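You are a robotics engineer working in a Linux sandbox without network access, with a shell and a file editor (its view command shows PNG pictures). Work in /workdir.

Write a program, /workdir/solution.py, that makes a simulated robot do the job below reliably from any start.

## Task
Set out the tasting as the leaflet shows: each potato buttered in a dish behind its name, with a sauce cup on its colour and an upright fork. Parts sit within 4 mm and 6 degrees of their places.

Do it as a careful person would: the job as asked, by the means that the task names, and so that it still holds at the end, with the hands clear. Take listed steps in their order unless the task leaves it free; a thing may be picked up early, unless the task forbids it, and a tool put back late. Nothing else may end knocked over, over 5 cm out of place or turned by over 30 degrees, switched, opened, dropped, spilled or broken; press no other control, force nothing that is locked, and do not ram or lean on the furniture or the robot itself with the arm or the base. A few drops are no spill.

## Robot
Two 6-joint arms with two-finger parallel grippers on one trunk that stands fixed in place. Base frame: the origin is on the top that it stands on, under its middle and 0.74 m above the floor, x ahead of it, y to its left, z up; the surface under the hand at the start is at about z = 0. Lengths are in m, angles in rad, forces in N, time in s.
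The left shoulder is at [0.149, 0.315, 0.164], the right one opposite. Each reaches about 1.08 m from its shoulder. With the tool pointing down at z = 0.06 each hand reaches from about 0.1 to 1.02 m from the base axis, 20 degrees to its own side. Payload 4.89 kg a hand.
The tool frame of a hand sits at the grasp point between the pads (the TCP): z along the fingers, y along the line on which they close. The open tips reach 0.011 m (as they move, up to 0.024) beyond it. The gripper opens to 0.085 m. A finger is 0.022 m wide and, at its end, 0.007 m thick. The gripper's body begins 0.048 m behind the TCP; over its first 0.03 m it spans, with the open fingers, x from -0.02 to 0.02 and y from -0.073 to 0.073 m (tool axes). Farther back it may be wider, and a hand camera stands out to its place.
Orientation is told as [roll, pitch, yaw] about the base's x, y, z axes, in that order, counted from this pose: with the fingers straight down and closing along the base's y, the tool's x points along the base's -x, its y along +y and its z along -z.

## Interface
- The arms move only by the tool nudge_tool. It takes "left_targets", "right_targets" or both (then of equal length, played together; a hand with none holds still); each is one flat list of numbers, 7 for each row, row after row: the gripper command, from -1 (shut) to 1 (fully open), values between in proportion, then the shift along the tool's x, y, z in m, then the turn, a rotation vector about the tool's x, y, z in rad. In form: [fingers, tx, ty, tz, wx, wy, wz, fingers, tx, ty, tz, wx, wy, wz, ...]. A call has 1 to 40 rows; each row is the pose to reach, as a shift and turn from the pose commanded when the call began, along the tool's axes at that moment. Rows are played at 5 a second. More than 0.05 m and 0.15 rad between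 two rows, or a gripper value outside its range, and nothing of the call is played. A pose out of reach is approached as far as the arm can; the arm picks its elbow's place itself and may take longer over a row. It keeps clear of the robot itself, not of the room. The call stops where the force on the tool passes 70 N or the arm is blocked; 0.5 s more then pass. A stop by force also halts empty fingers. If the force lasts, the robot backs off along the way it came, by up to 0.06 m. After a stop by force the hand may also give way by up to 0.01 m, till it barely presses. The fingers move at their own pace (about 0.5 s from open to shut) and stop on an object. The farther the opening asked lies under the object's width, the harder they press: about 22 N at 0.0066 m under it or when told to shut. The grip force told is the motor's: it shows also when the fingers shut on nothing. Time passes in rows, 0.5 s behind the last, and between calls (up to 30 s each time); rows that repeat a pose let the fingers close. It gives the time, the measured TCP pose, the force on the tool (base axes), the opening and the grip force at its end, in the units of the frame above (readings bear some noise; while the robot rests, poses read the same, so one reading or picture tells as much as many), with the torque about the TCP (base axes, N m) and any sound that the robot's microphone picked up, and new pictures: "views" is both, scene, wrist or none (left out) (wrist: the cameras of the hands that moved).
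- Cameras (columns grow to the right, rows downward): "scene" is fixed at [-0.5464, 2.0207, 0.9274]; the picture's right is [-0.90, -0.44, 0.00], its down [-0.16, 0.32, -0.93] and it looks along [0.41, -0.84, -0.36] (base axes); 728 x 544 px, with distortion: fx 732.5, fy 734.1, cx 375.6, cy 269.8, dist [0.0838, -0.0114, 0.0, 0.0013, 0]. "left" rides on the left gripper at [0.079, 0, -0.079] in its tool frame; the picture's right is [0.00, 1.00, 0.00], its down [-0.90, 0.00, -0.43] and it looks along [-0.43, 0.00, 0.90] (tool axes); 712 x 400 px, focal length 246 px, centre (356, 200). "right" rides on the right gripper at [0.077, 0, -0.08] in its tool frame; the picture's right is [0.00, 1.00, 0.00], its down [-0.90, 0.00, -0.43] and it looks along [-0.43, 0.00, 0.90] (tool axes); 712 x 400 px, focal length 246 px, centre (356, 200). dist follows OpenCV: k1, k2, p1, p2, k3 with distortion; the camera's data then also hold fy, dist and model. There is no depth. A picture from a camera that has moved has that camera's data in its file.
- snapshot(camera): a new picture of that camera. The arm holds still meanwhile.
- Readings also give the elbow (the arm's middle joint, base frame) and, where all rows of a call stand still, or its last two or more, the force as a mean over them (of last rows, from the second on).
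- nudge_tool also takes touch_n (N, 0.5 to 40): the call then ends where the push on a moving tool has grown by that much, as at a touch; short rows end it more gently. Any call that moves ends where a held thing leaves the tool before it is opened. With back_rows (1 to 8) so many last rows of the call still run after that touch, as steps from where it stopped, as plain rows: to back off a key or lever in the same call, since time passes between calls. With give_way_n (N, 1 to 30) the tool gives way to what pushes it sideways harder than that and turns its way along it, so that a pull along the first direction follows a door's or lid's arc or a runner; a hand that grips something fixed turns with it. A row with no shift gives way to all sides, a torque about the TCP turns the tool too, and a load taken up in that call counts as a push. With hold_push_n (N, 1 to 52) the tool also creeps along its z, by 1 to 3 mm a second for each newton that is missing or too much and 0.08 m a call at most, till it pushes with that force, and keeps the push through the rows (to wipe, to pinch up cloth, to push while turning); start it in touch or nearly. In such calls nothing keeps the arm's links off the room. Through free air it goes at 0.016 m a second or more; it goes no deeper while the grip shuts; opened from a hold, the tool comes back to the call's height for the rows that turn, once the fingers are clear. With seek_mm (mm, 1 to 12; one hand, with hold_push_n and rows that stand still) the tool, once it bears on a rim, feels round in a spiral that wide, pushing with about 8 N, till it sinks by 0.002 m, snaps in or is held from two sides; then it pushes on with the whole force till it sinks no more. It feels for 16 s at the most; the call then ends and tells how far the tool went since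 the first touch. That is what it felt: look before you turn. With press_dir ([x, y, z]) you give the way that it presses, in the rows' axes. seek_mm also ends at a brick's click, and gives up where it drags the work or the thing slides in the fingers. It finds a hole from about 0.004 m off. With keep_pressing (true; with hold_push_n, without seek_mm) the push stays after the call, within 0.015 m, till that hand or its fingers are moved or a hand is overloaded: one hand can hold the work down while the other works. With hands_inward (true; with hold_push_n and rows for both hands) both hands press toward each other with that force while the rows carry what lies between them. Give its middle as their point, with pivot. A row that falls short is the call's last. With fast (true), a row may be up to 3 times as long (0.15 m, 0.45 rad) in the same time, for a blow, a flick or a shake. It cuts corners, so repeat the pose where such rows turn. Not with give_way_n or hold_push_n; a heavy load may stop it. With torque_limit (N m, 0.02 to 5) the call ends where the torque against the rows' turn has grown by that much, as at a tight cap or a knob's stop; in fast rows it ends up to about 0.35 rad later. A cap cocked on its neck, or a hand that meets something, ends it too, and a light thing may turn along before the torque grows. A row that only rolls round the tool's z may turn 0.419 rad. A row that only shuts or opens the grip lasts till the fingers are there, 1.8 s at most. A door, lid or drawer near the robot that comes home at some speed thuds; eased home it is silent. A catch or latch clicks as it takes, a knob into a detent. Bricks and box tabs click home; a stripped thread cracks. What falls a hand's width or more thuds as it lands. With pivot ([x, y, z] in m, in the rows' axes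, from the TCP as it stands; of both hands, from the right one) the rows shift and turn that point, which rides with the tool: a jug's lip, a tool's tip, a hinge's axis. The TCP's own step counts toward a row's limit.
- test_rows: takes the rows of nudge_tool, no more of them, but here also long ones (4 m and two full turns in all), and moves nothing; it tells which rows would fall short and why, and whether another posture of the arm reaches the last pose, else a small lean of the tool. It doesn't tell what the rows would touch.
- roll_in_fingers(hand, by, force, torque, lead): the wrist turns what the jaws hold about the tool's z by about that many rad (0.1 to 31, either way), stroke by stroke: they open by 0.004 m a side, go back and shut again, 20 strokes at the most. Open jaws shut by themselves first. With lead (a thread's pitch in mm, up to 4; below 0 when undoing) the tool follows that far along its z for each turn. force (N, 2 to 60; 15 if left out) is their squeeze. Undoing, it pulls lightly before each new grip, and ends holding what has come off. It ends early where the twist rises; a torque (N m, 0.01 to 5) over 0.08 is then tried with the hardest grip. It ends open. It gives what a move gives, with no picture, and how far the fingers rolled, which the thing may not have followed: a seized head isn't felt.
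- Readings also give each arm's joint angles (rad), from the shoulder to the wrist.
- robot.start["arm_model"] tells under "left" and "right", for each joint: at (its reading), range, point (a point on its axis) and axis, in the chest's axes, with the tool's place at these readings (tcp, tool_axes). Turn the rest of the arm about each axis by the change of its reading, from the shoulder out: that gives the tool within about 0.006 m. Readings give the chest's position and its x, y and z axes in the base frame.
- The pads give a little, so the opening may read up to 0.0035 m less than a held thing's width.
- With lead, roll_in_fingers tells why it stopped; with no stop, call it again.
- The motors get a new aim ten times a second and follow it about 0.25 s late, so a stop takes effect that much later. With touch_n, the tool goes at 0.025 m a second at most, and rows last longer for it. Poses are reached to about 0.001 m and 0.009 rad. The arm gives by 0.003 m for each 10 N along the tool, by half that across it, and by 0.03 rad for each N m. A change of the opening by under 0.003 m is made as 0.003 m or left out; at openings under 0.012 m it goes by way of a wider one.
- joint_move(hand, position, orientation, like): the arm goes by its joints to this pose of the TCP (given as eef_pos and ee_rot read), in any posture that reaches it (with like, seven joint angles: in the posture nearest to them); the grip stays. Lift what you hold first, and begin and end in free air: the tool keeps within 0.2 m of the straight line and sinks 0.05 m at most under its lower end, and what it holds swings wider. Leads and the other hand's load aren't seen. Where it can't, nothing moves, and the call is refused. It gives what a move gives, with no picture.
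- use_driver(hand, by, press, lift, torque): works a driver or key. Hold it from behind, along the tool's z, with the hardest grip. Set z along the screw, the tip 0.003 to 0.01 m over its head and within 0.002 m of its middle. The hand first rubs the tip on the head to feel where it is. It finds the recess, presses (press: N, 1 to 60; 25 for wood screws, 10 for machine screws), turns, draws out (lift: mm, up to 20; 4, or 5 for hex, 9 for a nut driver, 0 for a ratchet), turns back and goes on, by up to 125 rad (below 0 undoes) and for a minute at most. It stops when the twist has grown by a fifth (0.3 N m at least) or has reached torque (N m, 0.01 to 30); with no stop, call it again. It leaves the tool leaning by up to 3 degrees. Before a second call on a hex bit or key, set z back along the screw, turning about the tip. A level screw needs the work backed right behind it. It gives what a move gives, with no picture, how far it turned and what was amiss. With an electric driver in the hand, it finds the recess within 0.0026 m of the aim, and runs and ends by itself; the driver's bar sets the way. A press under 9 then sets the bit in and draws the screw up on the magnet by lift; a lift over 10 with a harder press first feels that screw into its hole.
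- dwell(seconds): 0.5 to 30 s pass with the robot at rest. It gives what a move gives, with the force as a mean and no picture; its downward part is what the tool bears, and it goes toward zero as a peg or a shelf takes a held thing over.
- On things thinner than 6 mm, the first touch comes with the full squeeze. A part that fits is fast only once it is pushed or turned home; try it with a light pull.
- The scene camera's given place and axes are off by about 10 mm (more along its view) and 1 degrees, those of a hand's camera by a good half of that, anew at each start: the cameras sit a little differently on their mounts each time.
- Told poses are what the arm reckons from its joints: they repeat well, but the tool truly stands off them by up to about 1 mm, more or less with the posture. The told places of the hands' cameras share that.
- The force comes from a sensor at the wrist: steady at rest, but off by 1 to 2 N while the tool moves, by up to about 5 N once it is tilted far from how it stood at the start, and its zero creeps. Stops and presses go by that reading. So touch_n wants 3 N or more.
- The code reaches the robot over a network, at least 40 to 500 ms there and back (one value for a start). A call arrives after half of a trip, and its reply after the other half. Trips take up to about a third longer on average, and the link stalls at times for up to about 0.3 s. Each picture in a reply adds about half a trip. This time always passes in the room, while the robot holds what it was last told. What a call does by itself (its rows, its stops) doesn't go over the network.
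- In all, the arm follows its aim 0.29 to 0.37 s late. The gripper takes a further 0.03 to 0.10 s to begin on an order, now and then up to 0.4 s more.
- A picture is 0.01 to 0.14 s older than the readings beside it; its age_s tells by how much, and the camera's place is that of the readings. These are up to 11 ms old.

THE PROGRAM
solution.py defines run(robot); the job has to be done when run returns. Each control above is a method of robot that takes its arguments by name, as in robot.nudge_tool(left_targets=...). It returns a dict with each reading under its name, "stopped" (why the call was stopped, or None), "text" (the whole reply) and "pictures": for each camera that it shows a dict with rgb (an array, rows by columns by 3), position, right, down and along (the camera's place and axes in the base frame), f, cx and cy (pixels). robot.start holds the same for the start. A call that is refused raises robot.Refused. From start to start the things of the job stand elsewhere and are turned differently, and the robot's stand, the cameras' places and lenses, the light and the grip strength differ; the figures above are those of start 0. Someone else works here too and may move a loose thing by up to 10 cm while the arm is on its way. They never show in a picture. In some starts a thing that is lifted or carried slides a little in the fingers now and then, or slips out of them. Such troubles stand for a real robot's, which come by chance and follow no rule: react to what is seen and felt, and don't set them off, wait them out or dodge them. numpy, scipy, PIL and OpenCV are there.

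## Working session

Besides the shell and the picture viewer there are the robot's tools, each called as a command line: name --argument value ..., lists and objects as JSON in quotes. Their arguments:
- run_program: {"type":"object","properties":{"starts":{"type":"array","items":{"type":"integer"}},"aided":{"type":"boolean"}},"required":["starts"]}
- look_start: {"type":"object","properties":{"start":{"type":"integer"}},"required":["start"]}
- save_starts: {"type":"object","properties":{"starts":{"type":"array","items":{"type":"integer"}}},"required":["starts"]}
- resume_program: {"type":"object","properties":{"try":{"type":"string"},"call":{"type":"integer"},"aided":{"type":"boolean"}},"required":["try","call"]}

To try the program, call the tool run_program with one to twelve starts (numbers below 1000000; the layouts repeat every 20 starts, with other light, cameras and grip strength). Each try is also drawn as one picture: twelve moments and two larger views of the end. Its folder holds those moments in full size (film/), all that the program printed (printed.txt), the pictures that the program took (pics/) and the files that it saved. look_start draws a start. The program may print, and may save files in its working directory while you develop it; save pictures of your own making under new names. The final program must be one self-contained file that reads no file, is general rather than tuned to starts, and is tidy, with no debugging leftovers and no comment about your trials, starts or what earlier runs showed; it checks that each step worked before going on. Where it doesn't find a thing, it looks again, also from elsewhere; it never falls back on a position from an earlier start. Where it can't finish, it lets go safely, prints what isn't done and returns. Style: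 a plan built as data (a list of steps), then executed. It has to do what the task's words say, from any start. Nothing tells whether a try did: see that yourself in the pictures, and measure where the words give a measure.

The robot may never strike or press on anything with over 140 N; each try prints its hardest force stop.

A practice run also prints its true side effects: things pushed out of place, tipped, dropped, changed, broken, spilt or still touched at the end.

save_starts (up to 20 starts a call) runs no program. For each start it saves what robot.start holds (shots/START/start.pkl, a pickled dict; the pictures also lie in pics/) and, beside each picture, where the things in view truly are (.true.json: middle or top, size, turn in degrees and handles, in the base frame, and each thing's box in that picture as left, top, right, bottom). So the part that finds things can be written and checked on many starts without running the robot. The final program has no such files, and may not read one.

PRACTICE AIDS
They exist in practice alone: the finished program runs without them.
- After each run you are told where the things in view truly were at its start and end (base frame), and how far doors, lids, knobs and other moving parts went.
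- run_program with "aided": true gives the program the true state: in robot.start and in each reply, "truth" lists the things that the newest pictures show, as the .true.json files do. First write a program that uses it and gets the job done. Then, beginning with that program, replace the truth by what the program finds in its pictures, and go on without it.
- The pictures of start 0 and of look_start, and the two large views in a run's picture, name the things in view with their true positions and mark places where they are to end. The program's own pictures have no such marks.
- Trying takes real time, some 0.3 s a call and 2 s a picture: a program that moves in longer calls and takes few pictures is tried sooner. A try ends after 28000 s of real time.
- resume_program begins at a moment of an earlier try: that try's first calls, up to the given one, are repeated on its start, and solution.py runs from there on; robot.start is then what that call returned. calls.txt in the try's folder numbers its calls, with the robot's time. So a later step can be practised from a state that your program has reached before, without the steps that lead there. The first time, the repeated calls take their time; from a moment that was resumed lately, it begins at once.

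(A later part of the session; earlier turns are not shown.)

```bash
cd /workdir; cat src/c_vision.py src/d_arm.py
```

```text
# ---------------------------------------------------------------------------- pictures

DIRECTIONS = 12


def sample(image, pixels):
    """The image's values at these places, of any array shape; zero outside."""
    grid = pixels.reshape(len(pixels), -1, 2).astype(np.float32)
    values = cv2.remap(image, grid, None, cv2.INTER_LINEAR)
    return values.reshape(pixels.shape[:-1] + image.shape[2:])


def direction_index(normals):
    angle = np.arctan2(normals[:, 1], normals[:, 0])
    return np.round(angle / np.pi * DIRECTIONS).astype(int) % DIRECTIONS


@dataclass
class Camera:
    """What is learnt about a hand's camera: how it sits on its mount, and its white."""
    mount: np.ndarray = field(default_factory=frame)
    white: np.ndarray = field(default_factory=lambda: np.ones(3))


class View:
    """One picture of a hand's camera."""

    def __init__(self, picture, camera, tool, opening):
        self.rgb = np.asarray(picture["rgb"], np.float32) / 255
        self.camera, self.tool, self.opening = camera, tool, opening
        self.focal = picture["f"]
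        self.centre = np.array([picture["cx"], picture["cy"]]) - 0.5
        axes = np.array([picture["right"], picture["down"], picture["along"]]).T
        self.told = frame(picture["position"], Rotation.from_matrix(axes).as_rotvec())
        self.likenesses = {}

    @property
    def pose(self):
        return self.told @ self.camera.mount

    @property
    def eye(self):
        return self.pose[:3, 3]

    def project(self, points):
        pose = self.pose
        local = (points - pose[:3, 3]) @ pose[:3, :3]
        return local[..., :2] / np.maximum(local[..., 2:], 0.005) * self.focal + self.centre

    def on_level(self, pixel, z):
        """Where the ray through a pixel meets the level z."""
        ray = self.pose[:3, :3] @ np.r_[(pixel - self.centre) / self.focal, 1]
        return self.eye + ray * (z - self.eye[2]) / ray[2]

    def mask(self, bodies, grow=0):
        """One where any of these convex point sets shows, grown by some pixels."""
        mask = np.zeros(self.rgb.shape[:2], np.float32)
        for points in bodies:
            hull = cv2.convexHull(self.project(points).round().astype(np.int32))
            cv2.fillConvexPoly(mask, hull, 1.0)
        return cv2.dilate(mask, np.ones((2 * grow + 1,) * 2, np.uint8))

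    def free(self, covers=()):
        """One where neither the fingers nor these bodies are in the way."""
        hand = [apply(self.tool, piece) for piece in finger_pieces(self.opening)]
        free = 1 - self.mask(hand + list(covers), grow=3)
        free[:3] = free[-3:] = free[:, :3] = free[:, -3:] = 0
        return free

    def likeness(self, colour):
        """How well each pixel fits a named colour, from 0 to 1."""
        if colour not in self.likenesses:
            balanced = cv2.GaussianBlur(self.rgb, (0, 0), 1.0) / self.camera.white
            hue, saturation, value = cv2.split(
                cv2.cvtColor(balanced.astype(np.float32), cv2.COLOR_RGB2HSV))
            first, last, least, most = COLOURS[colour]
            off = abs((hue - (first + last) / 2 + 180) % 360 - 180) - (last - first) / 2
            pale = np.maximum(least - saturation, saturation - most)
            self.likenesses[colour] = (np.clip(1 - off / 6, 0, 1) * np.clip(1 - pale / 0.1, 0, 1)
                                       * np.clip(value / 0.06, 0, 1))
        return self.likenesses[colour]

    @cached_property
    def slopes(self):
        """The colour's change to the right and downward, without that of soft shading."""
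        lab = cv2.cvtColor(self.rgb, cv2.COLOR_RGB2Lab)
        sharp = cv2.GaussianBlur(lab, (0, 0), 0.8) - cv2.GaussianBlur(lab, (0, 0), 5.0)
        return (cv2.Sobel(sharp, -1, 1, 0, scale=1 / 8), cv2.Sobel(sharp, -1, 0, 1, scale=1 / 8))

    @cached_property
    def grain(self):
        return max(float(np.median(np.linalg.norm(self.slopes[0], axis=2))), 0.15)

    def edge_strength(self, right, down, normal_x, normal_y):
        """How much more these slopes run along the normal than across it, in grains."""
        along = np.linalg.norm(right * normal_x + down * normal_y, axis=-1)
        across = np.linalg.norm(down * normal_x - right * normal_y, axis=-1)
        return np.maximum(along - 1.5 * across, 0) / self.grain

    @cached_property
    def edge_maps(self):
        """For each direction, how surely an edge runs that way near each pixel."""
        maps = []
        for angle in np.arange(DIRECTIONS) * np.pi / DIRECTIONS:
            strength = self.edge_strength(*self.slopes, float(np.cos(angle)), float(np.sin(angle)))
            sure = cv2.GaussianBlur(sureness(strength), (0, 0), 0.8)
            maps.append(cv2.dilate(sure, np.ones((3, 3), np.uint8)))
        return np.array(maps)

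    def nearest_edges(self, pixels, normals, reach):
        """Along each normal: how far off the best edge within reach is, and how sure it is."""
        steps = np.arange(-reach - 0.5, reach + 0.75, 0.5)
        sideways = (normals @ [[0, 1], [-1, 0]])[:, None, None] * np.array([[-1.2], [0], [1.2]])
        grid = (pixels[:, None] + normals[:, None] * steps[:, None])[:, :, None] + sideways
        right, down = (sample(slope, grid).mean(2) for slope in self.slopes)
        normal_x, normal_y = normals.T[:, :, None, None]
        slope = np.linalg.norm(right * normal_x + down * normal_y, axis=2)
        before, here, after = slope[:, :-2], slope[:, 1:-1], slope[:, 2:]
        peaks = (here >= before) & (here > after)
        strength = self.edge_strength(right, down, normal_x, normal_y)[:, 1:-1] * peaks
        best = (np.sqrt(strength) * np.exp(-(steps[1:-1] / reach) ** 2)).argmax(1)
        pick = np.arange(len(pixels)), best
        bend = np.minimum((before - 2 * here + after)[pick], -1e-6)
        offsets = steps[1:-1][best] + np.clip(0.25 * (before - after)[pick] / bend, -0.25, 0.25)
        return offsets, sureness(strength[pick])


def sureness(strength):
    return strength ** 2 / (strength ** 2 + 2.0)


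# ---------------------------------------------------------------------------- fitting


def align(trace, spreads, reaches):
    """Finds the parameters that lay a model's edges on those in the pictures.

    trace(parameters) yields, for each picture, the view, the edge points' normals and a
    function that gives their pixels for any parameters. The parameters are expected to lie
    about `spreads` from zero; `reaches` is how far each round looks, in pixels.
    """
    spreads = np.asarray(spreads, float)
    scaled = np.zeros(len(spreads))
    for reach in reaches:
        now = scaled * spreads
        slopes, offsets, weights = [], [], []
        for view, normals, pixels_at in trace(now):
            if len(normals):
                pixels = pixels_at(now)
                offset, sure = view.nearest_edges(pixels, normals, reach)
                slopes.append(np.array([((pixels_at(now + nudge) - pixels) * normals).sum(1)
                                        for nudge in np.diag(spreads) / 100]).T * 100)
                offsets.append(offset)
                weights.append(sure)
        if not slopes:
            break
        slopes, offsets, weights = (np.concatenate(v) for v in (slopes, offsets, weights))
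        change = np.zeros(len(spreads))
        for tolerance in reach * np.array([1, 0.5, 0.3, 0.25]):
            trust = weights / (1 + ((offsets - slopes @ change) / tolerance) ** 2) ** 2
            weighted = slopes.T * trust
            change = np.linalg.solve(weighted @ slopes + np.eye(len(spreads)),
                                     weighted @ offsets - scaled)
        scaled += change
    return scaled * spreads


def fit(body, pose, sights, spreads, axes=None, reaches=(5, 4, 3, 2, 2)):
    """Refines a body's pose in (view, free mask) pairs: three shifts, then three turns."""
    pivot = frame(apply(pose, body.middle), (0, 0, 0) if axes is None else turn_of(axes))
    local = inverse(pivot) @ pose

    def moved(change):
        return pivot @ frame(change[:3], change[3:]) @ local

    def trace(change):
        for view, free in sights:
            points, normals = body.edges(view, moved(change), 80)
            seen = sample(free, view.project(apply(moved(change), points))) > 0.99
            yield view, normals[seen], lambda c: view.project(apply(moved(c), points[seen]))

    return moved(align(trace, spreads, reaches))


def skin_points(body, view, pose, count):
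    """Points of the body that show just inside its outline."""
    return apply(pose, body.middle + (body.outline(view, pose, count)[0] - body.middle) * 0.85)


def showing(body, pose, view, free):
    """The share of the body's outline that is in plain view."""
    return sample(free, view.project(apply(pose, body.outline(view, pose, 40)[0]))).mean()


def agreement(body, colour, pose, view, free):
    """How well a picture bears out a body of this colour at this pose, from 0 to 1."""
    points, normals = body.edges(view, pose, 80)
    pixels = view.project(apply(pose, points))
    seen = sample(free, pixels) > 0.99
    if seen.mean() < 0.25:
        return 0.0
    offsets, sure = view.nearest_edges(pixels[seen], normals[seen], 2.5)
    edges = np.mean(sure * np.exp(-(offsets / 1.5) ** 2))
    skin = view.project(skin_points(body, view, pose, 40))
    tint = np.average(sample(view.likeness(colour), skin), weights=sample(free, skin) + 1e-6)
    return float(edges * min(1.0, tint / 0.6) * min(1.0, 0.6 + 0.6 * seen.mean()))


def lookup(image, pixels, *layer):
    columns = np.clip(pixels[..., 0].round().astype(int), 0, image.shape[-1] - 1)
    rows = np.clip(pixels[..., 1].round().astype(int), 0, image.shape[-2] - 1)
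    return image[(*layer, rows, columns)]


TILE = 0.03
SHIFTS = box(*[np.linspace(-TILE / 2, TILE / 2, 17)] * 2, [0])


def slide(body, colour, guess, view, free):
    """Slides a guessed pose over the tile round it; gives the best score and its pose."""
    points, normals = body.edges(view, guess, 32)
    pixels = view.project(apply(guess, points) + SHIFTS[:, None])
    seen = lookup(free, pixels)
    edges = (lookup(view.edge_maps, pixels, direction_index(normals)) * seen).sum(1)
    skin = view.project(skin_points(body, view, guess, 12) + SHIFTS[:, None])
    bare = lookup(free, skin)
    tint = (lookup(view.likeness(colour), skin) * bare).sum(1) / (bare.sum(1) + 0.5)
    scores = edges / np.maximum(seen.sum(1), 0.75 * len(points)) * np.minimum(1, tint / 0.6)
    return scores.max(), shifted(guess, SHIFTS[scores.argmax()])


def white_of(views):
    """The colour in which grey things, such as the pans and the leaflet, appear."""
    pixels = np.vstack([view.rgb[::3, ::3].reshape(-1, 3) for view in views])
    pixels = pixels[(pixels.max(1) > 0.3) & (pixels.max(1) < 0.92)]
    tints = pixels / pixels.max(1, keepdims=True)
    return np.median(tints[tints.min(1) >= np.quantile(tints.min(1), 0.75)], axis=0)


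# ---------------------------------------------------------------------------- the board


def spot_middles(view, colour):
    """The middles, in pixels, of patches that could be the board's spot of this colour."""
    patches = (view.likeness(colour) > 0.5).astype(np.uint8)
    _, _, stats, middles = cv2.connectedComponentsWithStats(
        cv2.morphologyEx(patches, cv2.MORPH_OPEN, np.ones((3, 3), np.uint8)))
    for area, middle in zip(stats[1:, cv2.CC_STAT_AREA], middles[1:]):
        spot = view.project(view.on_level(middle, SPOT_Z) + ring(SPOT_RADIUS, SPOT_RADIUS, 0))
        if area > 60 and 0.5 * area < cv2.contourArea(spot.astype(np.float32)) < 2 * area:
            yield middle


def board_marks(view, board, free):
    """Points on the edges of the board's holes and spots that show, with their normals."""
    eye = apply(inverse(board), view.eye)
    points, tangents = [], []
    for y in COLUMNS:
        hole = ring(HOLE_RADIUS, HOLE_RADIUS, BOARD_TOP, count=20)
        spot = ring(SPOT_RADIUS, SPOT_RADIUS, SPOT_Z, count=28)
        sight = eye - [SPOT_X, y, 0] - spot
        at_top = spot + sight * (BOARD_TOP - SPOT_Z) / sight[:, 2:]
        spot = spot[np.linalg.norm(at_top[:, :2], axis=1) < WELL_RADIUS - 0.001]
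        for x, circle in ((HOLE_X, hole), (SPOT_X, spot)):
            points.append(circle + [x, y, 0])
            tangents.append(np.cross([0, 0, 0.01], circle))
    points, tangents = np.vstack(points), np.vstack(tangents)
    pixels = view.project(apply(board, points))
    normals = unit((view.project(apply(board, points + tangents)) - pixels) @ [[0, 1], [-1, 0]])
    seen = sample(free, pixels) > 0.99
    return points[seen], normals[seen]


def board_agreement(view, board, free):
    """How well a picture bears out the board's pose; None where too little of it shows."""
    points, normals = board_marks(view, board, free)
    if len(points) < 12:
        return None
    offsets, sure = view.nearest_edges(view.project(apply(board, points)), normals, 3)
    return float(np.mean(sure * np.exp(-(offsets / 2) ** 2)))


def fit_board(board, sights, spreads, reaches):
    """Refines the board's pose; six more spreads also refine the camera's mount."""
    camera = sights[0][0].camera
    mount = camera.mount

    def moved(change):
        if len(change) > 6:
            camera.mount = mount @ frame(change[6:9], change[9:])
        return board @ frame(change[:3], change[3:6])

    def trace(change):
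        for view, free in sights:
            points, normals = board_marks(view, moved(change), free)
            yield view, normals, lambda c: view.project(apply(moved(c), points))

    return moved(align(trace, spreads, reaches))


def spot_board(view, free):
    """The board as it appears in one picture, found by its green and pink spots, or None."""
    green_y, pink_y = (COLUMNS[SAUCES.index(colour)] for colour in ("green", "pink"))
    best, best_score = None, 0.5
    for pixels in itertools.product(spot_middles(view, "green"), spot_middles(view, "pink")):
        green, pink = (view.on_level(pixel, SPOT_Z) for pixel in pixels)
        scale = (green_y - pink_y) / np.linalg.norm(green - pink)
        if not 0.8 < scale < 1.25:
            continue
        yaw = np.arctan2(pink[0] - green[0], green[1] - pink[1])
        for size, turn in itertools.product((scale, 1.0), (0, -0.04, 0.04)):
            guess = (upright(*(view.eye + (green - view.eye) * size), yaw + turn)
                     @ frame((-SPOT_X, -green_y, -SPOT_Z)))
            board = fit_board(guess, [(view, free)], [0.01] * 3 + [0.02, 0.02, 0.05],
                              (8, 6, 4, 3, 2))
            score = board_agreement(view, board, free) or 0
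            if score > best_score:
                best, best_score = board, score
    return best


def calibrate(views, boards):
    """Sets the camera's mount so that the board, as each view shows it, lies in one place."""
    camera = views[0].camera
    corners = box((SPOT_X, HOLE_X), (COLUMNS[0], COLUMNS[-1]), [BOARD_TOP])
    seen = [view.project(apply(board, corners)) for view, board in zip(views, boards)]

    def misfit(values):
        camera.mount = frame(values[3:6], values[6:])
        points = apply(upright(*values[:2], 0, values[2]), corners)
        return np.r_[np.ravel([view.project(points) for view in views]) - np.ravel(seen),
                     values[3:] / 0.02]

    start = np.r_[boards[0][:2, 3], yaw_of(boards[0]), np.zeros(6)]
    values = least_squares(misfit, start, loss="soft_l1", x_scale=0.01).x
    camera.mount = frame(values[3:6], values[6:])
    spreads = [0.005, 0.005, 0, 0, 0, 0.02] + [0.005] * 3 + [0.02] * 3
    return fit_board(upright(*values[:2], 0, values[2]),
                     [(view, view.free()) for view in views], spreads, (4, 3, 2, 2, 2))


# ---------------------------------------------------------------------------- the arms

ROWS_PER_CALL, ROWS_PER_SECOND = 40, 5
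SMALLEST_GRIP_STEP = 0.0031


class Trouble(Exception):
    """A step did not go as it should."""


class Arm:
    def __init__(self, robot, side):
        self.robot, self.side = robot, side
        self.base = np.array(robot.start["arm_model"][side]["point"][0][:2])
        self.camera = Camera()
        self.asked = WIDE_OPEN
        self.read(robot.start)

    def read(self, reply):
        turn = Rotation.from_euler("xyz", reply[f"{self.side}_ee_rot"]).as_rotvec()
        self.tool = frame(reply[f"{self.side}_eef_pos"], turn) @ tool_pose((0, 0, 0))
        self.opening = reply[f"{self.side}_opening"]
        self.squeeze = reply[f"{self.side}_grasp_force"]
        self.stopped = reply["stopped"]

    def targets(self, steps):
        fingers = np.clip(2 * self.asked / WIDE_OPEN - 1, -1, 1)
        rows = [np.r_[fingers, step[:3, 3], turn_of(step)] for step in steps]
        return {f"{self.side}_targets": np.ravel(rows).tolist()}

    def nudge(self, steps, **options):
        try:
            self.read(self.robot.nudge_tool(**self.targets(steps), **options))
        except self.robot.Refused as refusal:
            raise Trouble(f"a move was refused: {refusal}") from refusal

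    def advance(self, *way, speed=0.2, **options):
        """Goes through these poses in straight lines; tells whether it got to the last."""
        poses = [pose for a, b in zip((self.tool, *way), way)
                 for pose in between(a, b, speed / ROWS_PER_SECOND, 0.13)] + [way[-1]]
        for first in range(0, len(poses), ROWS_PER_CALL):
            batch = poses[first:first + ROWS_PER_CALL]
            self.nudge(inverse(self.tool) @ batch, **options)
            miss = inverse(self.tool) @ batch[-1]
            if self.stopped or np.linalg.norm(np.r_[miss[:3, 3], 0.1 * turn_of(miss)]) > 0.008:
                return False
        return True

    def move(self, *way, **options):
        if not self.advance(*way, **options):
            raise Trouble(f"the {self.side} arm did not get there: {self.stopped or 'fell short'}")

    def feel_to(self, pose, speed, touch):
        """Goes toward a pose till it touches something; gives the height that is left."""
        self.advance(pose, speed=speed, touch_n=touch)
        return self.tool[2, 3] - pose[2, 3]

    def suits(self, tool):
        """Whether the wrist keeps off the arm's own base and off the table at this pose."""
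        wrist = apply(tool, (0, 0, -TO_WRIST))
        outward = wrist[:2] - self.base
        droop = 0.1 * np.sin(np.arctan2(tool[:2, 2] @ unit(outward), -tool[2, 2]))
        return np.linalg.norm(outward) > 0.255 and wrist[2] - max(droop, 0) > 0.11

    def reaches(self, *way):
        try:
            reply = self.robot.test_rows(**self.targets(inverse(self.tool) @ way))
        except self.robot.Refused:
            return False
        return "fall short" not in reply["text"]

    def set_fingers(self, opening):
        self.asked = opening
        self.nudge([frame()])

    def grip(self, kind):
        """Rigid things are simply clamped. Soft ones are first just touched, then held."""
        if not kind.soft:
            self.set_fingers(kind.width - 0.008)
            return
        for opening in kind.width - 0.0005 * np.arange(6):
            self.set_fingers(opening + 0.004)
            self.set_fingers(opening)
            if self.squeeze >= 0.4:
                self.set_fingers(opening - SMALLEST_GRIP_STEP)
                return

    def holds(self, kind):
        return self.squeeze > 1.5 and abs(self.opening - kind.width) < 0.005

    def look(self):
        picture = self.robot.snapshot(camera=self.side)["pictures"][self.side]
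        return View(picture, self.camera, self.tool, self.opening)
```

```bash
cd /workdir; cat src/e_world.py src/f_grasps.py
```

```text
# ---------------------------------------------------------------------------- what is where

SURE = 0.5


def turned_near(pose, yaw, symmetry):
    """Of the poses that look alike, the one whose yaw is nearest to this one."""
    period = 2 * np.pi / symmetry
    return pose @ upright(0, 0, 0, period * np.round((yaw - yaw_of(pose)) / period))


class World:
    def __init__(self, seats):
        self.things = [Thing(seat.kind, seat.colour) for seat in seats]
        self.board = None
        self.fixtures = {TABLE: frame()}

    def others(self, thing=None):
        return [other for other in self.things if other is not thing and not other.lost]

    def on_board(self, point):
        return bool(np.all(abs(apply(inverse(self.board), point)[:2]) < BOARD.high[:2]))

    def misplacement(self, thing):
        """How far a thing is from its seat, in metres and in radians."""
        off = inverse(thing.seat.pose(self.board)) @ thing.pose
        spin = 0 if thing.kind.round else yaw_of(turned_near(off, 0, thing.kind.symmetry))
        middle = thing.kind.body.middle
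        return np.linalg.norm(apply(off, middle) - middle), np.hypot(spin, lean_of(off))

    def seated(self, thing):
        if thing.lost or thing.seat is None:
            return False
        distance, angle = self.misplacement(thing)
        return distance < 0.003 and angle < np.radians(4.5)

    def move_board(self, board):
        """Takes the board to be at a new pose, with all that is on it."""
        for thing in self.others():
            if self.on_board(thing.middle):
                thing.pose = board @ inverse(self.board) @ thing.pose
        self.board = self.fixtures[BOARD] = board
        self.fixtures.setdefault(LEAFLET, board)

    def align_forks(self):
        """The forks face across their rack, whose line they mark."""
        forks = [thing for thing in self.others()
                 if thing.kind is FORK and lean_of(thing.pose) < 0.2]
        if len(forks) > 1:
            places = np.array([fork.pose[:2, 3] for fork in forks])
            slopes = [(b[0] - a[0]) / (a[1] - b[1]) for a, b in itertools.combinations(places, 2)]
            yaw = np.arctan(np.median(slopes))
            for fork, place in zip(forks, places):
                fork.pose = upright(*place, FORK.seat_z, yaw)
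            self.fixtures[RACK] = upright(*places.mean(0), 0, yaw)

    # ------------------------------------------------------------------------ keeping clear

    def gap(self, points, ignore=()):
        """How near these points come to anything."""
        obstacles = list(self.fixtures.items()) + [
            (thing.kind.bulk, thing.pose) for thing in self.others() if thing not in ignore]
        return min(solid.distance(apply(inverse(pose), points)) for solid, pose in obstacles)

    def route(self, stations, points, ignore=()):
        """Tool poses that lead by these stations, each leg high enough for the points."""
        way = []
        for ends in zip(stations, stations[1:]):
            lowest = max(end[2, 3] for end in ends)
            for z in np.arange(lowest, max(lowest, 0.3) + 0.001, 0.01):
                start, end = (raised(end, z - end[2, 3]) for end in ends)
                if all(self.gap(apply(pose, points), ignore) > 0.012
                       for pose in between(start, end, 0.015, 0.1)):
                    break
            way += [start, end]
        return way + [stations[-1]]

    # ------------------------------------------------------------------------ seeing

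    def sights(self, thing, middle, views):
        """Each view, with the part of it in which nothing hides a thing at this place."""
        def nearer(view):
            return [other.points for other in self.others(thing)
                    if np.linalg.norm(other.middle - view.eye) < np.linalg.norm(middle - view.eye)]

        return [(view, view.free(nearer(view))) for view in views]

    def refined(self, thing, pose, sights, spreads, axes=None):
        """The pose fitted to the pictures, and how well the best two of them bear it out."""
        body = thing.body(pose)
        pose = fit(body, pose, sights, spreads, axes)
        scores = sorted(agreement(body, thing.colour, pose, *sight) for sight in sights)
        return np.mean(scores[-2:]), pose

    def track(self, thing, views):
        """Looks for a thing close to where it was, and notes whether it is there."""
        sights = self.sights(thing, thing.middle, views)
        body = thing.body(thing.pose)
        spins_unseen = thing.kind in (CUP, FORK) and lean_of(thing.pose) < 0.6
        spreads = [0.003, 0.003, 0, 0, 0, 0 if spins_unseen else 0.08]
        guesses = [thing.pose] + [slide(body, thing.colour, thing.pose, *sight)[1]
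                                  for sight in sights]
        fits = [self.refined(thing, guess, sights, spreads) for guess in guesses]
        score, pose = max(fits, key=lambda item: item[0] - 15 * apart(item[1], thing.pose))
        thing.lost = score < SURE or apart(pose, thing.pose) > 0.008
        if not thing.lost:
            thing.pose = pose
        return not thing.lost

    def in_plain_view(self, thing, views):
        """Whether these pictures show the thing's place well enough to miss it there."""
        good = sum(showing(thing.body(thing.pose), thing.pose, view, free) > 0.7
                   and unit(view.eye - thing.middle)[2] > 0.7
                   for view, free in self.sights(thing, thing.middle, views))
        return good >= min(2, len(views))

    def resting_poses(self, kind, x, y, thorough):
        """The ways in which a thing of this kind may rest at a place."""
        floor = BOARD_TOP if self.on_board((x, y, 0)) else PAN_FLOOR
        half_turn = np.pi / kind.symmetry if thorough else 0.31
        if kind is FORK:
            yield upright(x, y, FORK.seat_z)
        else:
            for yaw in [0] if kind.round else np.arange(-half_turn, half_turn, 0.12):
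                yield upright(x, y, floor, yaw)
        if thorough and kind.lying:
            fallen = frame(turn=(0, np.pi / 2 - (0.1 if kind is CUP else 0), 0))
            middle, lowest = apply(fallen, kind.lying.middle), apply(fallen, kind.lying.points)[:, 2].min()
            for yaw in np.arange(-np.pi, np.pi, 0.12):
                yield upright(x, y, floor, yaw) @ shifted(fallen, (-middle[0], 0, -lowest))

    def candidates(self, thing, views, place, thorough):
        """Poses within reach of a place at which the pictures show such a thing."""
        steps = np.arange(-0.21, 0.22, TILE)
        found = []
        for view in views:
            free = view.free([other.points for other in self.others(thing)])
            tinted = cv2.dilate(cv2.blur(view.likeness(thing.colour) * free, (5, 5)),
                                np.ones((61, 61), np.uint8))
            tiles = box(place[0] + steps, place[1] + steps, [0.025])
            for x, y, _ in tiles[sample(tinted, view.project(tiles)) > 0.6]:
                found.append(max((slide(thing.body(guess), thing.colour, guess, view, free)
                                  for guess in self.resting_poses(thing.kind, x, y, thorough)),
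                                 key=lambda item: item[0]))
        found.sort(key=lambda item: -item[0])
        lean = 0.1 if thorough else 0
        spreads = [0.004, 0.004, 0.003 if thorough else 0.0005, lean, lean, 0.1]
        return [self.refined(thing, pose, self.sights(thing, apply(pose, thing.kind.bulk.middle), views), spreads)
                for score, pose in found[:24] if score > 0.3]

    def recognise(self, wanted, views, place, thorough):
        """Checks the known things in these pictures, and looks for the wanted ones."""
        for thing in self.others():
            if self.in_plain_view(thing, views):
                self.track(thing, views)
        alike = {(thing.kind, thing.colour): thing for thing in wanted if thing.lost}
        offers = [(score, pose, sort) for sort, thing in alike.items()
                  for score, pose in self.candidates(thing, views, place, thorough) if score > SURE]
        offers.sort(key=lambda offer: -offer[0] + 0.2 * (offer[2] == (CUP, "white")))
        for _, pose, (kind, colour) in offers:
            missing = [thing for thing in wanted
                       if thing.lost and (thing.kind, thing.colour) == (kind, colour)]
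            core = kind.bulk.middle + np.vstack([(kind.bulk.points - kind.bulk.middle) * 0.6, [0, 0, 0]])
            if missing and all(other.kind.bulk.distance(apply(inverse(other.pose) @ pose, core)) > 0
                               for other in self.others()):
                thing = min(missing, key=lambda t: 0 if t.pose is None else apart(t.pose, pose))
                thing.pose = turned_near(pose, 0, kind.symmetry) if lean_of(pose) < 0.6 else pose
                thing.lost = False


# ---------------------------------------------------------------------------- grasps

TILTS = np.arange(-0.45, 1.4, 0.15)
RELEASE = 0.006


@dataclass
class Grasp:
    cost: float
    hold: np.ndarray    # the tool in the thing's frame
    spin: np.ndarray    # the thing in its seat's frame, once it is put down
    opening: float      # of the fingers on their way down


def slope_of(tool):
    """The hand's tilt about its closing line."""
    return np.arctan2(tool[2, 0], -tool[2, 2])


def bite(room, tilt):
    """How far the pads may reach past their contact, with so much room under it."""
    return min(0.019, (room - PAD_HALF_WIDTH * abs(np.sin(tilt))) / max(np.cos(tilt), 0.1))


def grasps(thing):
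    """The ways to take a thing so that it can be put into its seat, the best first."""
    kind = thing.kind
    contact = np.array([0, 0, kind.grip_z])
    room = apply(thing.pose, contact)[2] - thing.points[:, 2].min() - 0.002
    sides = 24 if kind is FORK else kind.symmetry
    found = []
    for side, tilt in itertools.product(np.arange(sides) * 2 * np.pi / sides, TILTS):
        hold = tool_pose(contact, side, tilt)
        tool = thing.pose @ hold
        if abs(tool[2, 1]) > 0.5 or not -0.5 < slope_of(tool) < 1.4:
            continue
        depth = min(bite(kind.grip_z - kind.free_z, tilt), bite(room, slope_of(tool)))
        hold = hold @ frame((0, 0, depth - tip_length(kind.width)))
        heading = np.arctan2(-tool[0, 1], tool[1, 1])
        for spin in np.arange(kind.symmetry) * 2 * np.pi / kind.symmetry:
            cost = (abs(tilt - kind.hold[1]) + 3 * abs(tool[2, 1])
                    + 0.4 * abs(wrapped(side + spin - kind.hold[0]))
                    + 0.3 * abs(wrapped(heading - kind.hold[0]))
                    + 200 * max(0.0, 0.002 - depth))
            found += [Grasp(cost + extra, hold, upright(0, 0, 0, spin), kind.width + slack)
                      for slack, extra in ((0.016, 0), (0.008, 0.2))]
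    return sorted(found, key=lambda grasp: grasp.cost)
```

```bash
cd /workdir; cat src/g_job.py src/h_plan.py; cat dev/tail.py
```

```text
# ---------------------------------------------------------------------------- the work

TRIES = 6
HOVER = 0.026
CARRY_Z = 0.048
PARKING = {"left": tool_pose((0.36, 0.68, 0.28)), "right": tool_pose((0.42, -0.44, 0.28))}
FIRST_LOOKS = [(0.33, y, BOARD_TOP) for y in (0.0, 0.12, -0.12, 0.24)]
CALIBRATION_GAZES = ((0, -0.2, 0.24), (1.57, 0.3, 0.26), (0, 0.3, 0.2), (-1.57, 0.3, 0.26))


class Cook:
    def __init__(self, robot, seats):
        self.arms = {side: Arm(robot, side) for side in PARKING}
        self.world = World(seats)

    # ------------------------------------------------------------------------ getting about

    def way_to(self, arm, pose):
        return self.world.route([arm.tool, pose], hand_points(max(arm.asked, arm.opening)))

    def travel(self, arm, pose, opening=WIDE_OPEN):
        arm.asked = opening
        arm.move(*self.way_to(arm, pose))

    def park(self, arm):
        if apart(arm.tool, PARKING[arm.side]) > 0.02:
            self.travel(arm, PARKING[arm.side])

    def use(self, side):
        """This side's arm, once the other is out of its way."""
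        for arm in self.arms.values():
            if arm.side != side:
                self.park(arm)
        return self.arms[side]

    def sides_for(self, point):
        """Both sides, the handier one for this point first."""
        return sorted(self.arms, key=lambda side: abs(self.arms[side].base[1] - point[1])
                      + 2 * abs(self.arms[side].tool[1, 3] - point[1]))

    def clear_hands(self):
        for arm in self.arms.values():
            self.park(arm)

    # ------------------------------------------------------------------------ looking

    def sight_board(self, arm, poses):
        """Yields each picture from these poses that shows the board, with the board in it."""
        for pose in poses:
            self.travel(arm, pose, arm.asked)
            view = arm.look()
            board = spot_board(view, view.free())
            if board is not None:
                yield view, board

    def find_board(self, arm):
        for sighting in self.sight_board(arm, [gaze(point, 0, 0.3, 0.3) for point in FIRST_LOOKS]):
            return sighting
        raise Trouble("the board was not found")

    def calibrate_camera(self, side):
        arm = self.use(side)
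        first = self.find_board(arm)
        middle = np.r_[first[1][:2, 3], BOARD_TOP]
        more = list(self.sight_board(arm, [gaze(middle, *how) for how in CALIBRATION_GAZES]))
        if len(more) < 3:
            raise Trouble("the board showed in too few pictures")
        views, boards = zip(first, *more)
        board = calibrate(views, boards)
        if min(board_agreement(view, board, view.free()) or 0 for view in views) < SURE:
            raise Trouble("the pictures of the board do not agree")
        arm.camera.white = white_of(views)
        self.world.move_board(board)

    def look_round(self, place):
        """Three pictures of a place, from different sides."""
        arm = self.use(self.sides_for(place)[0])
        tilt = np.clip(0.3 + 3.5 * (0.33 - place[0]), -0.3, 1.0)
        views = []
        for aside, more_tilt in ((-0.07, 0), (0, 0.3), (0.07, 0)):
            point = np.r_[place[0], place[1] + aside, 0.02]
            self.travel(arm, gaze(point, 0, tilt + more_tilt, 0.26))
            views.append(arm.look())
        return views

    def find(self, things, near):
        """Looks round near a point, then all over the table, till these things are found."""
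        world = self.world
        elsewhere = apply(world.board, box((-0.1, 0.07), (-0.4, -0.2, 0, 0.2, 0.4), [0]))
        for place in [near, *sorted(elsewhere, key=lambda p: np.linalg.norm(p - near))]:
            views = self.look_round(place)
            if any(thing.pose is None for thing in things):
                world.recognise(things, views, place, thorough=False)
            if any(thing.lost for thing in things):
                world.recognise(things, views, place, thorough=True)
            if not any(thing.lost for thing in things):
                return
        raise Trouble(", ".join(str(thing) for thing in things if thing.lost) + " was not found")

    def survey_pan(self, beside, kinds):
        world = self.world
        self.find([thing for thing in world.things if thing.kind in kinds],
                  np.r_[world.board[:2, 3] + (-0.02, beside), 0])
        world.align_forks()

    def check_board(self, arm, view):
        """Makes sure from this picture that the board has not moved; tells whether it is so."""
        world = self.world
        free = view.free([thing.points for thing in world.others()])
        board = fit_board(world.board, [(view, free)], [0.001, 0.001, 0, 0, 0, 0.003], (4, 3, 2))
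        score = board_agreement(view, board, free)
        return score is None or score > 0.4

    # ------------------------------------------------------------------------ handling

    def part_for(self, seat):
        """The thing that belongs in a seat: of like ones, the nearest to the board."""
        world = self.world
        for thing in world.things:
            if thing.seat == seat:
                return thing
        spare = [thing for thing in world.things if thing.seat is None
                 and (thing.kind, thing.colour) == (seat.kind, seat.colour)]
        thing = min(spare, key=lambda t: np.inf if t.lost else apart(t.pose, world.board))
        thing.seat = seat
        return thing

    def load(self, thing):
        """A thing, and all that rides on it."""
        return [thing] + [other for other in self.world.others(thing)
                          if apart(other.pose, thing.pose) < 0.012
                          and other.middle[2] > thing.middle[2]]

    def choose_grasp(self, thing):
        world, kind = self.world, thing.kind
        seat, load = thing.seat.pose(world.board), self.load(thing)
        for side in self.sides_for(thing.middle):
            arm, asked = self.use(side), 0
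            for grasp in grasps(thing):
                pick, put = thing.pose @ grasp.hold, seat @ grasp.spin @ grasp.hold
                if (arm.suits(pick) and arm.suits(put)
                        and kind.bulk.distance(apply(grasp.hold, HAND_BACK)) > 0.004
                        and world.gap(apply(pick, hand_points(grasp.opening)), load) > 0.0005
                        and world.gap(apply(put, hand_points(kind.width + RELEASE)), load) > 0):
                    over = raised(pick, kind.bulk.high[2] + 0.03)
                    if arm.reaches(*self.way_to(arm, over), pick, over, raised(put, 0.1), put):
                        return arm, grasp
                    asked += 1
                    if asked == 25:
                        break
        raise Trouble(f"there is no way to take {thing}")

    def approach(self, arm, thing, grasp):
        """Brings the open fingers down round a thing, looking before and after."""
        world = self.world
        height = np.clip(np.ptp(thing.points[:, 2]), 0.06, 0.09)
        self.travel(arm, raised(thing.pose @ grasp.hold, height), grasp.opening)
        if not world.track(thing, [arm.look()]):
            raise Trouble(f"{thing} is not where it was")
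        if arm.feel_to(thing.pose @ grasp.hold, 0.016, 4) > 0.004:
            thing.lost = True
            raise Trouble(f"the hand met something on its way down to {thing}")
        if not world.track(thing, [arm.look()]):
            raise Trouble(f"{thing} is not between the fingers")
        arm.move(thing.pose @ grasp.hold, speed=0.02)

    def carry(self, arm, thing, grasp):
        """Takes a held thing along its lane to just above its seat."""
        world, kind = self.world, thing.kind
        load = self.load(thing)
        seat = thing.seat.pose(frame())
        from_y = np.clip(apply(inverse(world.board), thing.middle)[1], -0.19, 0.19)
        lane = [frame((kind.lane_x, y, CARRY_Z)) for y in (from_y, seat[1, 3])]
        if abs(from_y - seat[1, 3]) < 0.04:
            lane = []
        stations = [raised(arm.tool, max(CARRY_Z - thing.points[:, 2].min(), 0.02))]
        stations += [world.board @ pose @ grasp.spin @ grasp.hold
                     for pose in (*lane, raised(seat, HOVER))]
        points = np.vstack([hand_points(kind.width), apply(inverse(grasp.hold), kind.bulk.points)])
        arrived = arm.advance(*world.route(stations, points, load), speed=0.12)
        thing.pose = arm.tool @ inverse(grasp.hold)
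        if not arm.holds(kind):
            raise Trouble(f"{thing} slipped out of the fingers")
        if not arrived:
            raise Trouble(f"{thing} could not be carried over: {arm.stopped or 'fell short'}")

    def check_hold(self, thing, grasp, view):
        """Notes how a thing has slid in the fingers, if it has."""
        world = self.world
        sights = [(view, view.free())]
        unmoved = agreement(thing.kind.body, thing.colour, thing.pose, *sights[0])
        fits = [world.refined(thing, raised(thing.pose, -sunk), sights,
                              [0.003, 0.0005, 0.003, 0.005, 0.1, 0.01], view.tool)
                for sunk in (0, 0.004, 0.008)]
        score, pose = max(fits, key=lambda item: item[0])
        if score > max(unmoved + 0.15, SURE):
            thing.pose, grasp.hold = pose, inverse(pose) @ view.tool

    def lower(self, arm, thing, grasp):
        """Lets a held thing down into its seat, feeling about where it catches on the edge."""
        kind = thing.kind
        put = thing.seat.pose(self.world.board) @ grasp.spin @ grasp.hold
        for offset in [(0, 0, 0), *ring(0.0015, 0.0015, 0, count=4)]:
            aim = shifted(put, offset)
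            arm.move(raised(aim, 0.021 if kind is FORK else 0.014), speed=0.04)
            if arm.feel_to(raised(aim, 0.0004), 0.005, 8 if kind is FORK else 3) < 0.004:
                return
            if not arm.holds(kind):
                raise Trouble(f"{thing} slipped out of the fingers")

    def let_go(self, arm, kind):
        if arm.opening < kind.width + RELEASE:
            arm.set_fingers(kind.width + RELEASE)
        arm.move(raised(arm.tool, np.clip(kind.bulk.high[2], 0.06, 0.09)), speed=0.08)

    def transfer(self, thing):
        """One try at taking a thing from where it is to its seat."""
        world, kind = self.world, thing.kind
        arm, grasp = self.choose_grasp(thing)
        try:
            self.approach(arm, thing, grasp)
            arm.grip(kind)
            if not arm.holds(kind):
                raise Trouble(f"the fingers got no hold of {thing}")
            self.carry(arm, thing, grasp)
            view = arm.look()
            self.check_hold(thing, grasp, view)
            self.check_board(arm, view)
            self.lower(arm, thing, grasp)
        except Trouble:
            thing.lost = True
            raise
        finally:
            self.let_go(arm, kind)
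        thing.pose = thing.seat.pose(world.board)
        world.track(thing, [arm.look()])

    def set_out(self, seat):
        thing = self.part_for(seat)
        if thing.lost:
            self.find([thing], self.world.board[:3, 3] if thing.pose is None else thing.middle)
        if not self.world.seated(thing):
            self.transfer(thing)
        if not self.world.seated(thing):
            raise Trouble(f"{thing} is not seen in its place")

    def inspect(self):
        world = self.world
        for x in (-0.02, 0.08):
            place = apply(world.board, (x, 0, 0))
            world.recognise([], self.look_round(place), place, thorough=False)


# ---------------------------------------------------------------------------- the plan


@dataclass(frozen=True)
class Step:
    title: str
    action: object
    arguments: tuple = ()


# The leaflet's order. Each row is filled so that nothing is carried over what is in place.
LEFTWARD, RIGHTWARD = (3, 2, 1, 0), (0, 1, 2, 3)
ROWS = ((DISH, LEFTWARD), (POTATO, RIGHTWARD), (BUTTER, RIGHTWARD), (CUP, LEFTWARD), (FORK, LEFTWARD))
SEATS = [Seat(kind, column) for kind, columns in ROWS for column in columns]

PLAN = [
    Step("calibrating the right camera", Cook.calibrate_camera, ("right",)),
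    Step("surveying the right pan", Cook.survey_pan, (-0.37, (POTATO, BUTTER, FORK))),
    Step("calibrating the left camera", Cook.calibrate_camera, ("left",)),
    Step("surveying the left pan", Cook.survey_pan, (0.35, (DISH, CUP))),
    *[Step(f"setting out {seat}", Cook.set_out, (seat,)) for seat in SEATS],
    Step("checking the finished board", Cook.inspect),
    Step("clearing the hands", Cook.clear_hands),
]


def perform(cook, step):
    """Tries a step till it works; tells whether it did."""
    for _ in range(TRIES):
        try:
            step.action(cook, *step.arguments)
            return True
        except Trouble as trouble:
            print(f"{step.title}: {trouble}")
    return False


def run(robot):
    cook = Cook(robot, SEATS)
    failed = [step.title for step in PLAN if not perform(cook, step)]
    print("Not done: " + "; ".join(failed) if failed else "The tasting is set out.")


# ======================================================================= DEV ONLY
import pickle as _pk, time as _time, builtins as _bi, traceback as _tb
np.set_printoptions(precision=1, suppress=True, linewidth=200)
_out = open('out.txt', 'w'); _D = dict(views=[], truth={}, clock=0, calls=0, states=[])
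def _say(*a): _bi.print(*a, file=_out, flush=True)
def print(*a): _bi.print(*a); _say('!!', *a)
def _p(P): return f"{P[:3,3]*1000} yaw {np.degrees(yaw_of(P)):.1f} lean {np.degrees(lean_of(P)):.1f}"
def _name(t): return {DISH:'oval dish',BUTTER:'butter cube',FORK:'tasting fork',POTATO:f'baked {t.colour} potato',CUP:f'{t.colour} sauce cup'}[t.kind]
def _err(t):
    T = [x for x in _D.get('last') or [] if x['name'] == _name(t)]
    if not T or t.pose is None: return ''
    x = min(T, key=lambda x: np.linalg.norm(x['centre'] - t.middle))
    return f"| err {(t.middle - x['centre'])*1000} {(np.degrees(yaw_of(t.pose)) - x['yaw'] + 45) % 90 - 45:.1f} tilt {x['tilt']}"
class _Robot:
    def __init__(s, r): s.r = r; s.start = r.start; s.Refused = r.Refused
    def __getattr__(s, name):
        def call(**kw):
            o = getattr(s.r, name)(**kw); _D['calls'] += 1
            if o.get('truth'): _D['last'] = o['truth']
            if name == 'nudge_tool':
                side = 'left' if 'left_targets' in kw else 'right'; rows = kw[side + '_targets']
                extra = [l for l in o['text'].split('\n') if 'sound' in l.lower() or 'heard' in l.lower() or 'thud' in l.lower()]
                _say(f"   #{_D['calls']} t{o['clock']} {side[0]} n{len(rows)//7} {np.array(o[side+'_eef_pos'])*1000} {o[side+'_ee_rot']} ask {(rows[0]+1)*42.5:.1f} op {o[side+'_opening']*1000:.1f}/{o[side+'_grasp_force']} F{o[side+'_ft_force']}", (o['stopped'] or '')[:100], *extra)
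            if name == 'test_rows' and 'fall' in o['text']: _say('   test', o['text'][:140])
            return o
        return call
def _wrap(cls, name, after=None, before=None):
    f = getattr(cls, name)
    def g(s, *a, **k):
        b = before(s, *a, **k) if before else None
        t = _time.process_time(); r = f(s, *a, **k); _D['dt'] = _time.process_time() - t
        if after: after(r, b, s, *a, **k)
        return r
    setattr(cls, name, g)
def _state():
    w = _D['cook'].world
    return dict(board=w.board, things=[(t.pose, t.lost, t.seat and SEATS.index(t.seat)) for t in w.things], rack=w.fixtures.get(RACK), leaflet=w.fixtures.get(LEAFLET),
                cams={k: (a.camera.mount, a.camera.white) for k, a in _D['cook'].arms.items()})
def _look(v, b, arm):
    v.n = len(_D['views']); cv2.imwrite(f'v{v.n:03d}.png', (v.rgb[..., ::-1] * 255).round().astype(np.uint8))
    _D['views'].append(dict(side=arm.side, told=v.told, tool=v.tool, opening=v.opening, truth=_D.get('last'), call=_D['calls'], **_state()))
    _say(f'  view {v.n}')
_wrap(Arm, 'look', _look)
_wrap(World, 'refined', lambda r, b, *a, **k: _D.setdefault('scores', []).append(round(float(r[0]), 2)))
def _b(s, thing, *a, **k): _D['scores'] = []; return thing.pose
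def _track(r, old, w, thing, views, *a, **k):
    m = w.misplacement(thing) if thing.seat else (1, 0)
    _say(f"  track {thing} {'ok' if r else 'LOST'} {_D['scores']} moved {(thing.pose-old)[:3,3]*1000}", f"SEAT {m[0]*1000:.1f}mm {np.degrees(m[1]):.1f}deg" if m[0] < .02 else '', _err(thing))
_wrap(World, 'track', _track, _b)
_wrap(World, 'candidates', lambda r, b, w, thing, *a, **k: _say(f"  cand {thing} {_D['dt']:.1f}s", *dict.fromkeys(f"{s:.2f}@{p[0,3]*100:.0f},{p[1,3]*100:.0f}" for s, p in sorted(r, key=lambda i: -i[0]) if s > .35)))
_wrap(World, 'recognise', lambda r, b, w, *a, **k: [_say(f"  found {t} {_p(t.pose)}", _err(t)) for t in b if not t.lost], lambda w, *a, **k: [t for t in w.things if t.lost])
_wrap(World, 'move_board', lambda r, b, w, B: _say('  board', _p(B), [(x['centre'], x['yaw']) for x in _D.get('last') or [] if 'board' in x['name']]))
_wrap(Cook, 'choose_grasp', lambda r, b, c, thing: _say(f"  grasp {r[0].side} cost {r[1].cost:.2f} tilt {slope_of(r[1].hold):.2f} side {np.degrees(np.arctan2(-r[1].hold[0,1], r[1].hold[1,1])):.0f} spin {np.degrees(yaw_of(r[1].spin)):.0f} open {r[1].opening:.4f} {_D['dt']:.1f}s"))
def _hold(r, old, c, thing, grasp, view):
    _say(f"  hold unmoved {agreement(thing.kind.body, thing.colour, old, view, view.free()):.2f} {_D['scores']} slid {(inverse(old) @ thing.pose)[:3,3]*1000} {np.degrees(turn_of(inverse(old) @ thing.pose))}", _err(thing))
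    w = c.world; free = view.free([t.points for t in w.others()])
    B = fit_board(w.board, [(view, free)], [0.001, 0.001, 0, 0, 0, 0.003], (4, 3, 2))
    _say(f"  boardfit n {len(board_marks(view, B, free)[0])} {board_agreement(view, B, free) or 0:.2f} {(thing.seat.pose(B) - thing.seat.pose(w.board))[:2,3]*1000}")
_wrap(Cook, 'check_hold', _hold, _b)
_wrap(Cook, '__init__', lambda r, b, c, *a: _D.update(cook=c))
_perform = perform
def perform(cook, step, *a):
    _say('==', step.title); return _perform(cook, step, *a)
_run = run
def run(robot):
    try: _run(_Robot(robot))
    except Exception: print(_tb.format_exc())
    finally: _pk.dump(_D['views'], open('views.pkl', 'wb'))
```

```bash
cd /workdir; ls runs; grep -n "== " runs/009_start5/out.txt | tail -12; awk '/== setting out the fork at PURPLE/,0' runs/009_start5/out.txt | cut -c1-190 | head -70
```

```text
002_start4
003_start0
004_start0
004_start2
004_start9
005_start2
006_start2
007_start2
008_start1
008_start3
008_start4
009_start10
009_start5
010_start10
010_start5
011_start10
339:== setting out the butter cube at GOLD
361:== setting out the butter cube at PURPLE
383:== setting out the sauce cup at PURPLE
406:== setting out the sauce cup at GOLD
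428:== setting out the sauce cup at RED
450:== setting out the sauce cup at RUSSET
474:== setting out the fork at PURPLE
502:== setting out the fork at GOLD
544:== setting out the fork at RED
625:== setting out the fork at RUSSET
722:== checking the finished board
762:== clearing the hands
== setting out the fork at PURPLE
   #320 t600.4 l n21 [359.9 680.4 278.7] [-0.004, 0.003, 0.0] ask 85.0 op 85.2/0.1 F[0.6, -0.1, -0.4] 
  grasp right cost 0.01 tilt 0.75 side 90 spin 0 open 0.0280 0.2s
   #322 t605.5 r n19 [ 225.1 -268.5  146.4] [-0.002, 0.754, 1.525] ask 28.0 op 28.3/0.1 F[1.1, 0.6, -2.2] 
  view 88
  track the brown fork ok [0.58, 0.58] moved [-0.7  1.5  0. ]  | err [-1.2  0.8  0. ] 0.5 tilt 0
   #324 t612.4 r n30 [ 225.7 -267.6   56.5] [0.003, 0.745, 1.527] ask 28.0 op 28.3/0.0 F[1.0, 1.1, -1.9] 
  view 89
  track the brown fork LOST [0.42, 0.42] moved [0. 0. 0.]  | err [-1.2  0.8  0. ] 0.5 tilt 0
   #326 t614.7 r n7 [ 225.2 -266.9  146.6] [0.003, 0.745, 1.527] ask 28.0 op 28.3/0.1 F[0.9, 0.8, -1.9] 
!! setting out the fork at PURPLE: the brown fork is not between the fingers
   #327 t618.4 r n15 [ 331.  -345.1  152.4] [-0.005, 0.665, 0.0] ask 85.0 op 85.2/0.0 F[1.1, 0.2, -0.2] 
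  view 90
   #329 t620.4 r n6 [ 364.1 -275.4  114.3] [0.002, 0.972, -0.002] ask 85.0 op 85.2/0.1 F[2.1, 0.8, 0.4] 
  view 91
   #331 t622.4 r n6 [ 330.2 -205.   152.7] [0.0, 0.665, 0.002] ask 85.0 op 85.2/0.0 F[1.7, 0.1, 0.2] 
  view 92
  track the pink sauce cup ok [0.71, 0.72, 0.72, 0.71] moved [-0.9  0.1  0. ] SEAT 0.8mm 0.0deg 
  track the brown fork ok [0.62, 0.62, 0.62, 0.62] moved [0.8 0.6 0. ]  | err [1.  0.2 0. ] 0.5 tilt 0
  track the brown fork ok [0.64, 0.64, 0.64, 0.64] moved [0.8 0.2 0. ]  | err [ 0.8 -0.2  0. ] 0.5 tilt 0
  cand the brown fork 34.7s 0.57@23,-38 0.56@23,-27 0.55@24,-27 0.54@23,-26 0.53@23,-26 0.51@23,-42 0.50@24,-25 0.50@23,-38 0.50@24,-27 0.50@23,-41 0.49@23,-38 0.48@23,-37 0.48@40,-16 0.47@2
  found the brown fork [ 229.4 -375.1   13.5] yaw -28.5 lean 90.2 | err [  8.4  -8.1 -41.7] -25.5 tilt 0
   #333 t655.7 r n13 [ 420.1 -439.9  279.5] [0.004, 0.005, 0.0] ask 85.0 op 85.2/0.1 F[0.4, -0.4, -0.8] 
!! setting out the fork at PURPLE: there is no way to take the brown fork
!! setting out the fork at PURPLE: there is no way to take the brown fork
!! setting out the fork at PURPLE: there is no way to take the brown fork
!! setting out the fork at PURPLE: there is no way to take the brown fork
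!! setting out the fork at PURPLE: there is no way to take the brown fork
== setting out the fork at GOLD
  grasp right cost 0.01 tilt 0.75 side 90 spin 0 open 0.0280 0.1s
   #335 t661.4 r n19 [ 224.7 -313.7  145.1] [-0.007, 0.754, 1.524] ask 28.0 op 28.3/0.1 F[1.1, 0.8, -1.9] 
  view 93
  track the brown fork LOST [0.47, 0.46] moved [0. 0. 0.]  | err [ 0.8 -0.2  0. ] 0.5 tilt 0
   #337 t663.7 r n7 [ 225.  -313.3  235.2] [-0.009, 0.752, 1.522] ask 28.0 op 28.3/0.1 F[1.0, 0.6, -2.4] 
!! setting out the fork at GOLD: the brown fork is not where it was
   #338 t668.2 r n17 [ 329.5 -390.3  151.2] [-0.003, 0.676, 0.0] ask 85.0 op 85.2/0.0 F[1.6, 0.3, 0.5] 
  view 94
   #340 t670.1 r n6 [ 364.3 -319.8  114.8] [0.002, 0.971, 0.002] ask 85.0 op 85.2/0.0 F[1.7, 0.2, 1.0] 
  view 95
   #342 t672.1 r n6 [ 329.8 -250.3  152.1] [-0.002, 0.672, -0.007] ask 85.0 op 85.2/0.0 F[1.7, 0.2, 0.2] 
  view 96
  track the brown fork LOST [0.46, 0.51, 0.51, 0.49] moved [0. 0. 0.]  | err [  8.4  -8.1 -41.7] -25.5 tilt 0
  track the brown fork ok [0.65, 0.65, 0.65, 0.65] moved [-0.2 -0.   0. ]  | err [ -1.7 -44.1   0. ] 0.5 tilt 0
  track the brown fork ok [0.65, 0.65, 0.65, 0.65] moved [-0.6 -0.4  0. ]  | err [ 0.4 -0.3  0. ] 0.5 tilt 0
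  cand the brown fork 35.5s 0.69@23,-28 0.53@23,-31 0.51@23,-42 0.51@23,-31 0.50@24,-25 0.50@22,-44 0.49@23,-36 0.49@24,-25 0.49@23,-42 0.49@23,-41 0.46@24,-28 0.45@23,-41 0.43@23,-41 0.43@2
  found the brown fork [ 225. -276.    6.] yaw 3.2 lean 0.3 | err [-0.8 -0.2 -2. ] 6.2 tilt 0
  grasp right cost 0.03 tilt 0.75 side 90 spin 0 open 0.0280 0.1s
   #345 t706.5 r n16 [ 224.6 -268.4  144.6] [0.007, 0.745, 1.634] ask 28.0 op 27.9/0.1 F[0.7, 1.2, -1.7] 
  view 97
  track the brown fork ok [0.53, 0.53] moved [-0.4  0.3  0. ]  | err [-1.3  0.1 -2. ] 6.2 tilt 0
   #347 t713.5 r n30 [ 224.7 -268.3   54.6] [0.005, 0.745, 1.634] ask 28.0 op 27.9/0.0 F[0.3, 0.8, -1.9] 
  view 98
  track the brown fork LOST [0.33, 0.33] moved [0. 0. 0.]  | err [-1.3  0.1 -2. ] 6.2 tilt 0
   #349 t715.8 r n7 [ 224.4 -268.2  143.9] [0.007, 0.745, 1.634] ask 28.0 op 27.9/0.1 F[0.9, 0.9, -2.1] 
!! setting out the fork at GOLD: the brown fork is not between the fingers
   #350 t719.7 r n16 [ 330.6 -345.8  152.9] [0.0, 0.665, -0.004] ask 85.0 op 85.2/0.1 F[1.0, 0.6, 0.2] 
  view 99
   #352 t721.7 r n6 [ 364.1 -276.   114.7] [-0.004, 0.967, 0.0] ask 85.0 op 85.2/0.2 F[1.9, 0.4, 0.9] 
  view 100
   #354 t723.7 r n6 [ 330.2 -206.2  152.2] [0.002, 0.669, 0.003] ask 85.0 op 85.2/0.0 F[1.5, -0.2, 0.4] 
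  view 101
  track the pink sauce cup ok [0.73, 0.73, 0.73, 0.73] moved [-0.1  0.1  0. ] SEAT 0.9mm 0.0deg 
  track the brown fork ok [0.62, 0.62, 0.62, 0.62] moved [0.7 0.2 0. ]  | err [ 1.1 -0.   0. ] 0.5 tilt 0
  cand the brown fork 37.5s 0.53@23,-36 0.53@23,-26 0.53@23,-32 0.52@23,-32 0.51@23,-26 0.49@24,-25 0.48@23,-41 0.48@39,-16 0.47@23,-41 0.46@35,-16 0.45@35,-17 0.45@22,-44 0.45@26,-17 0.45@2
  found the brown fork [ 230.  -364.7   13.3] yaw 129.3 lean 87.5 | err [ 10.2   2.2 -39.7] 42.3 tilt 0
   #356 t757.0 r n13 [ 419.2 -440.1  280.6] [-0.002, 0.0, -0.004] ask 85.0 op 85.2/0.1 F[-0.1, -0.3, -0.8] 
!! setting out the fork at GOLD: there is no way to take the brown fork
!! setting out the fork at GOLD: there is no way to take the brown fork
!! setting out the fork at GOLD: there is no way to take the brown fork
!! setting out the fork at GOLD: there is no way to take the brown fork
```

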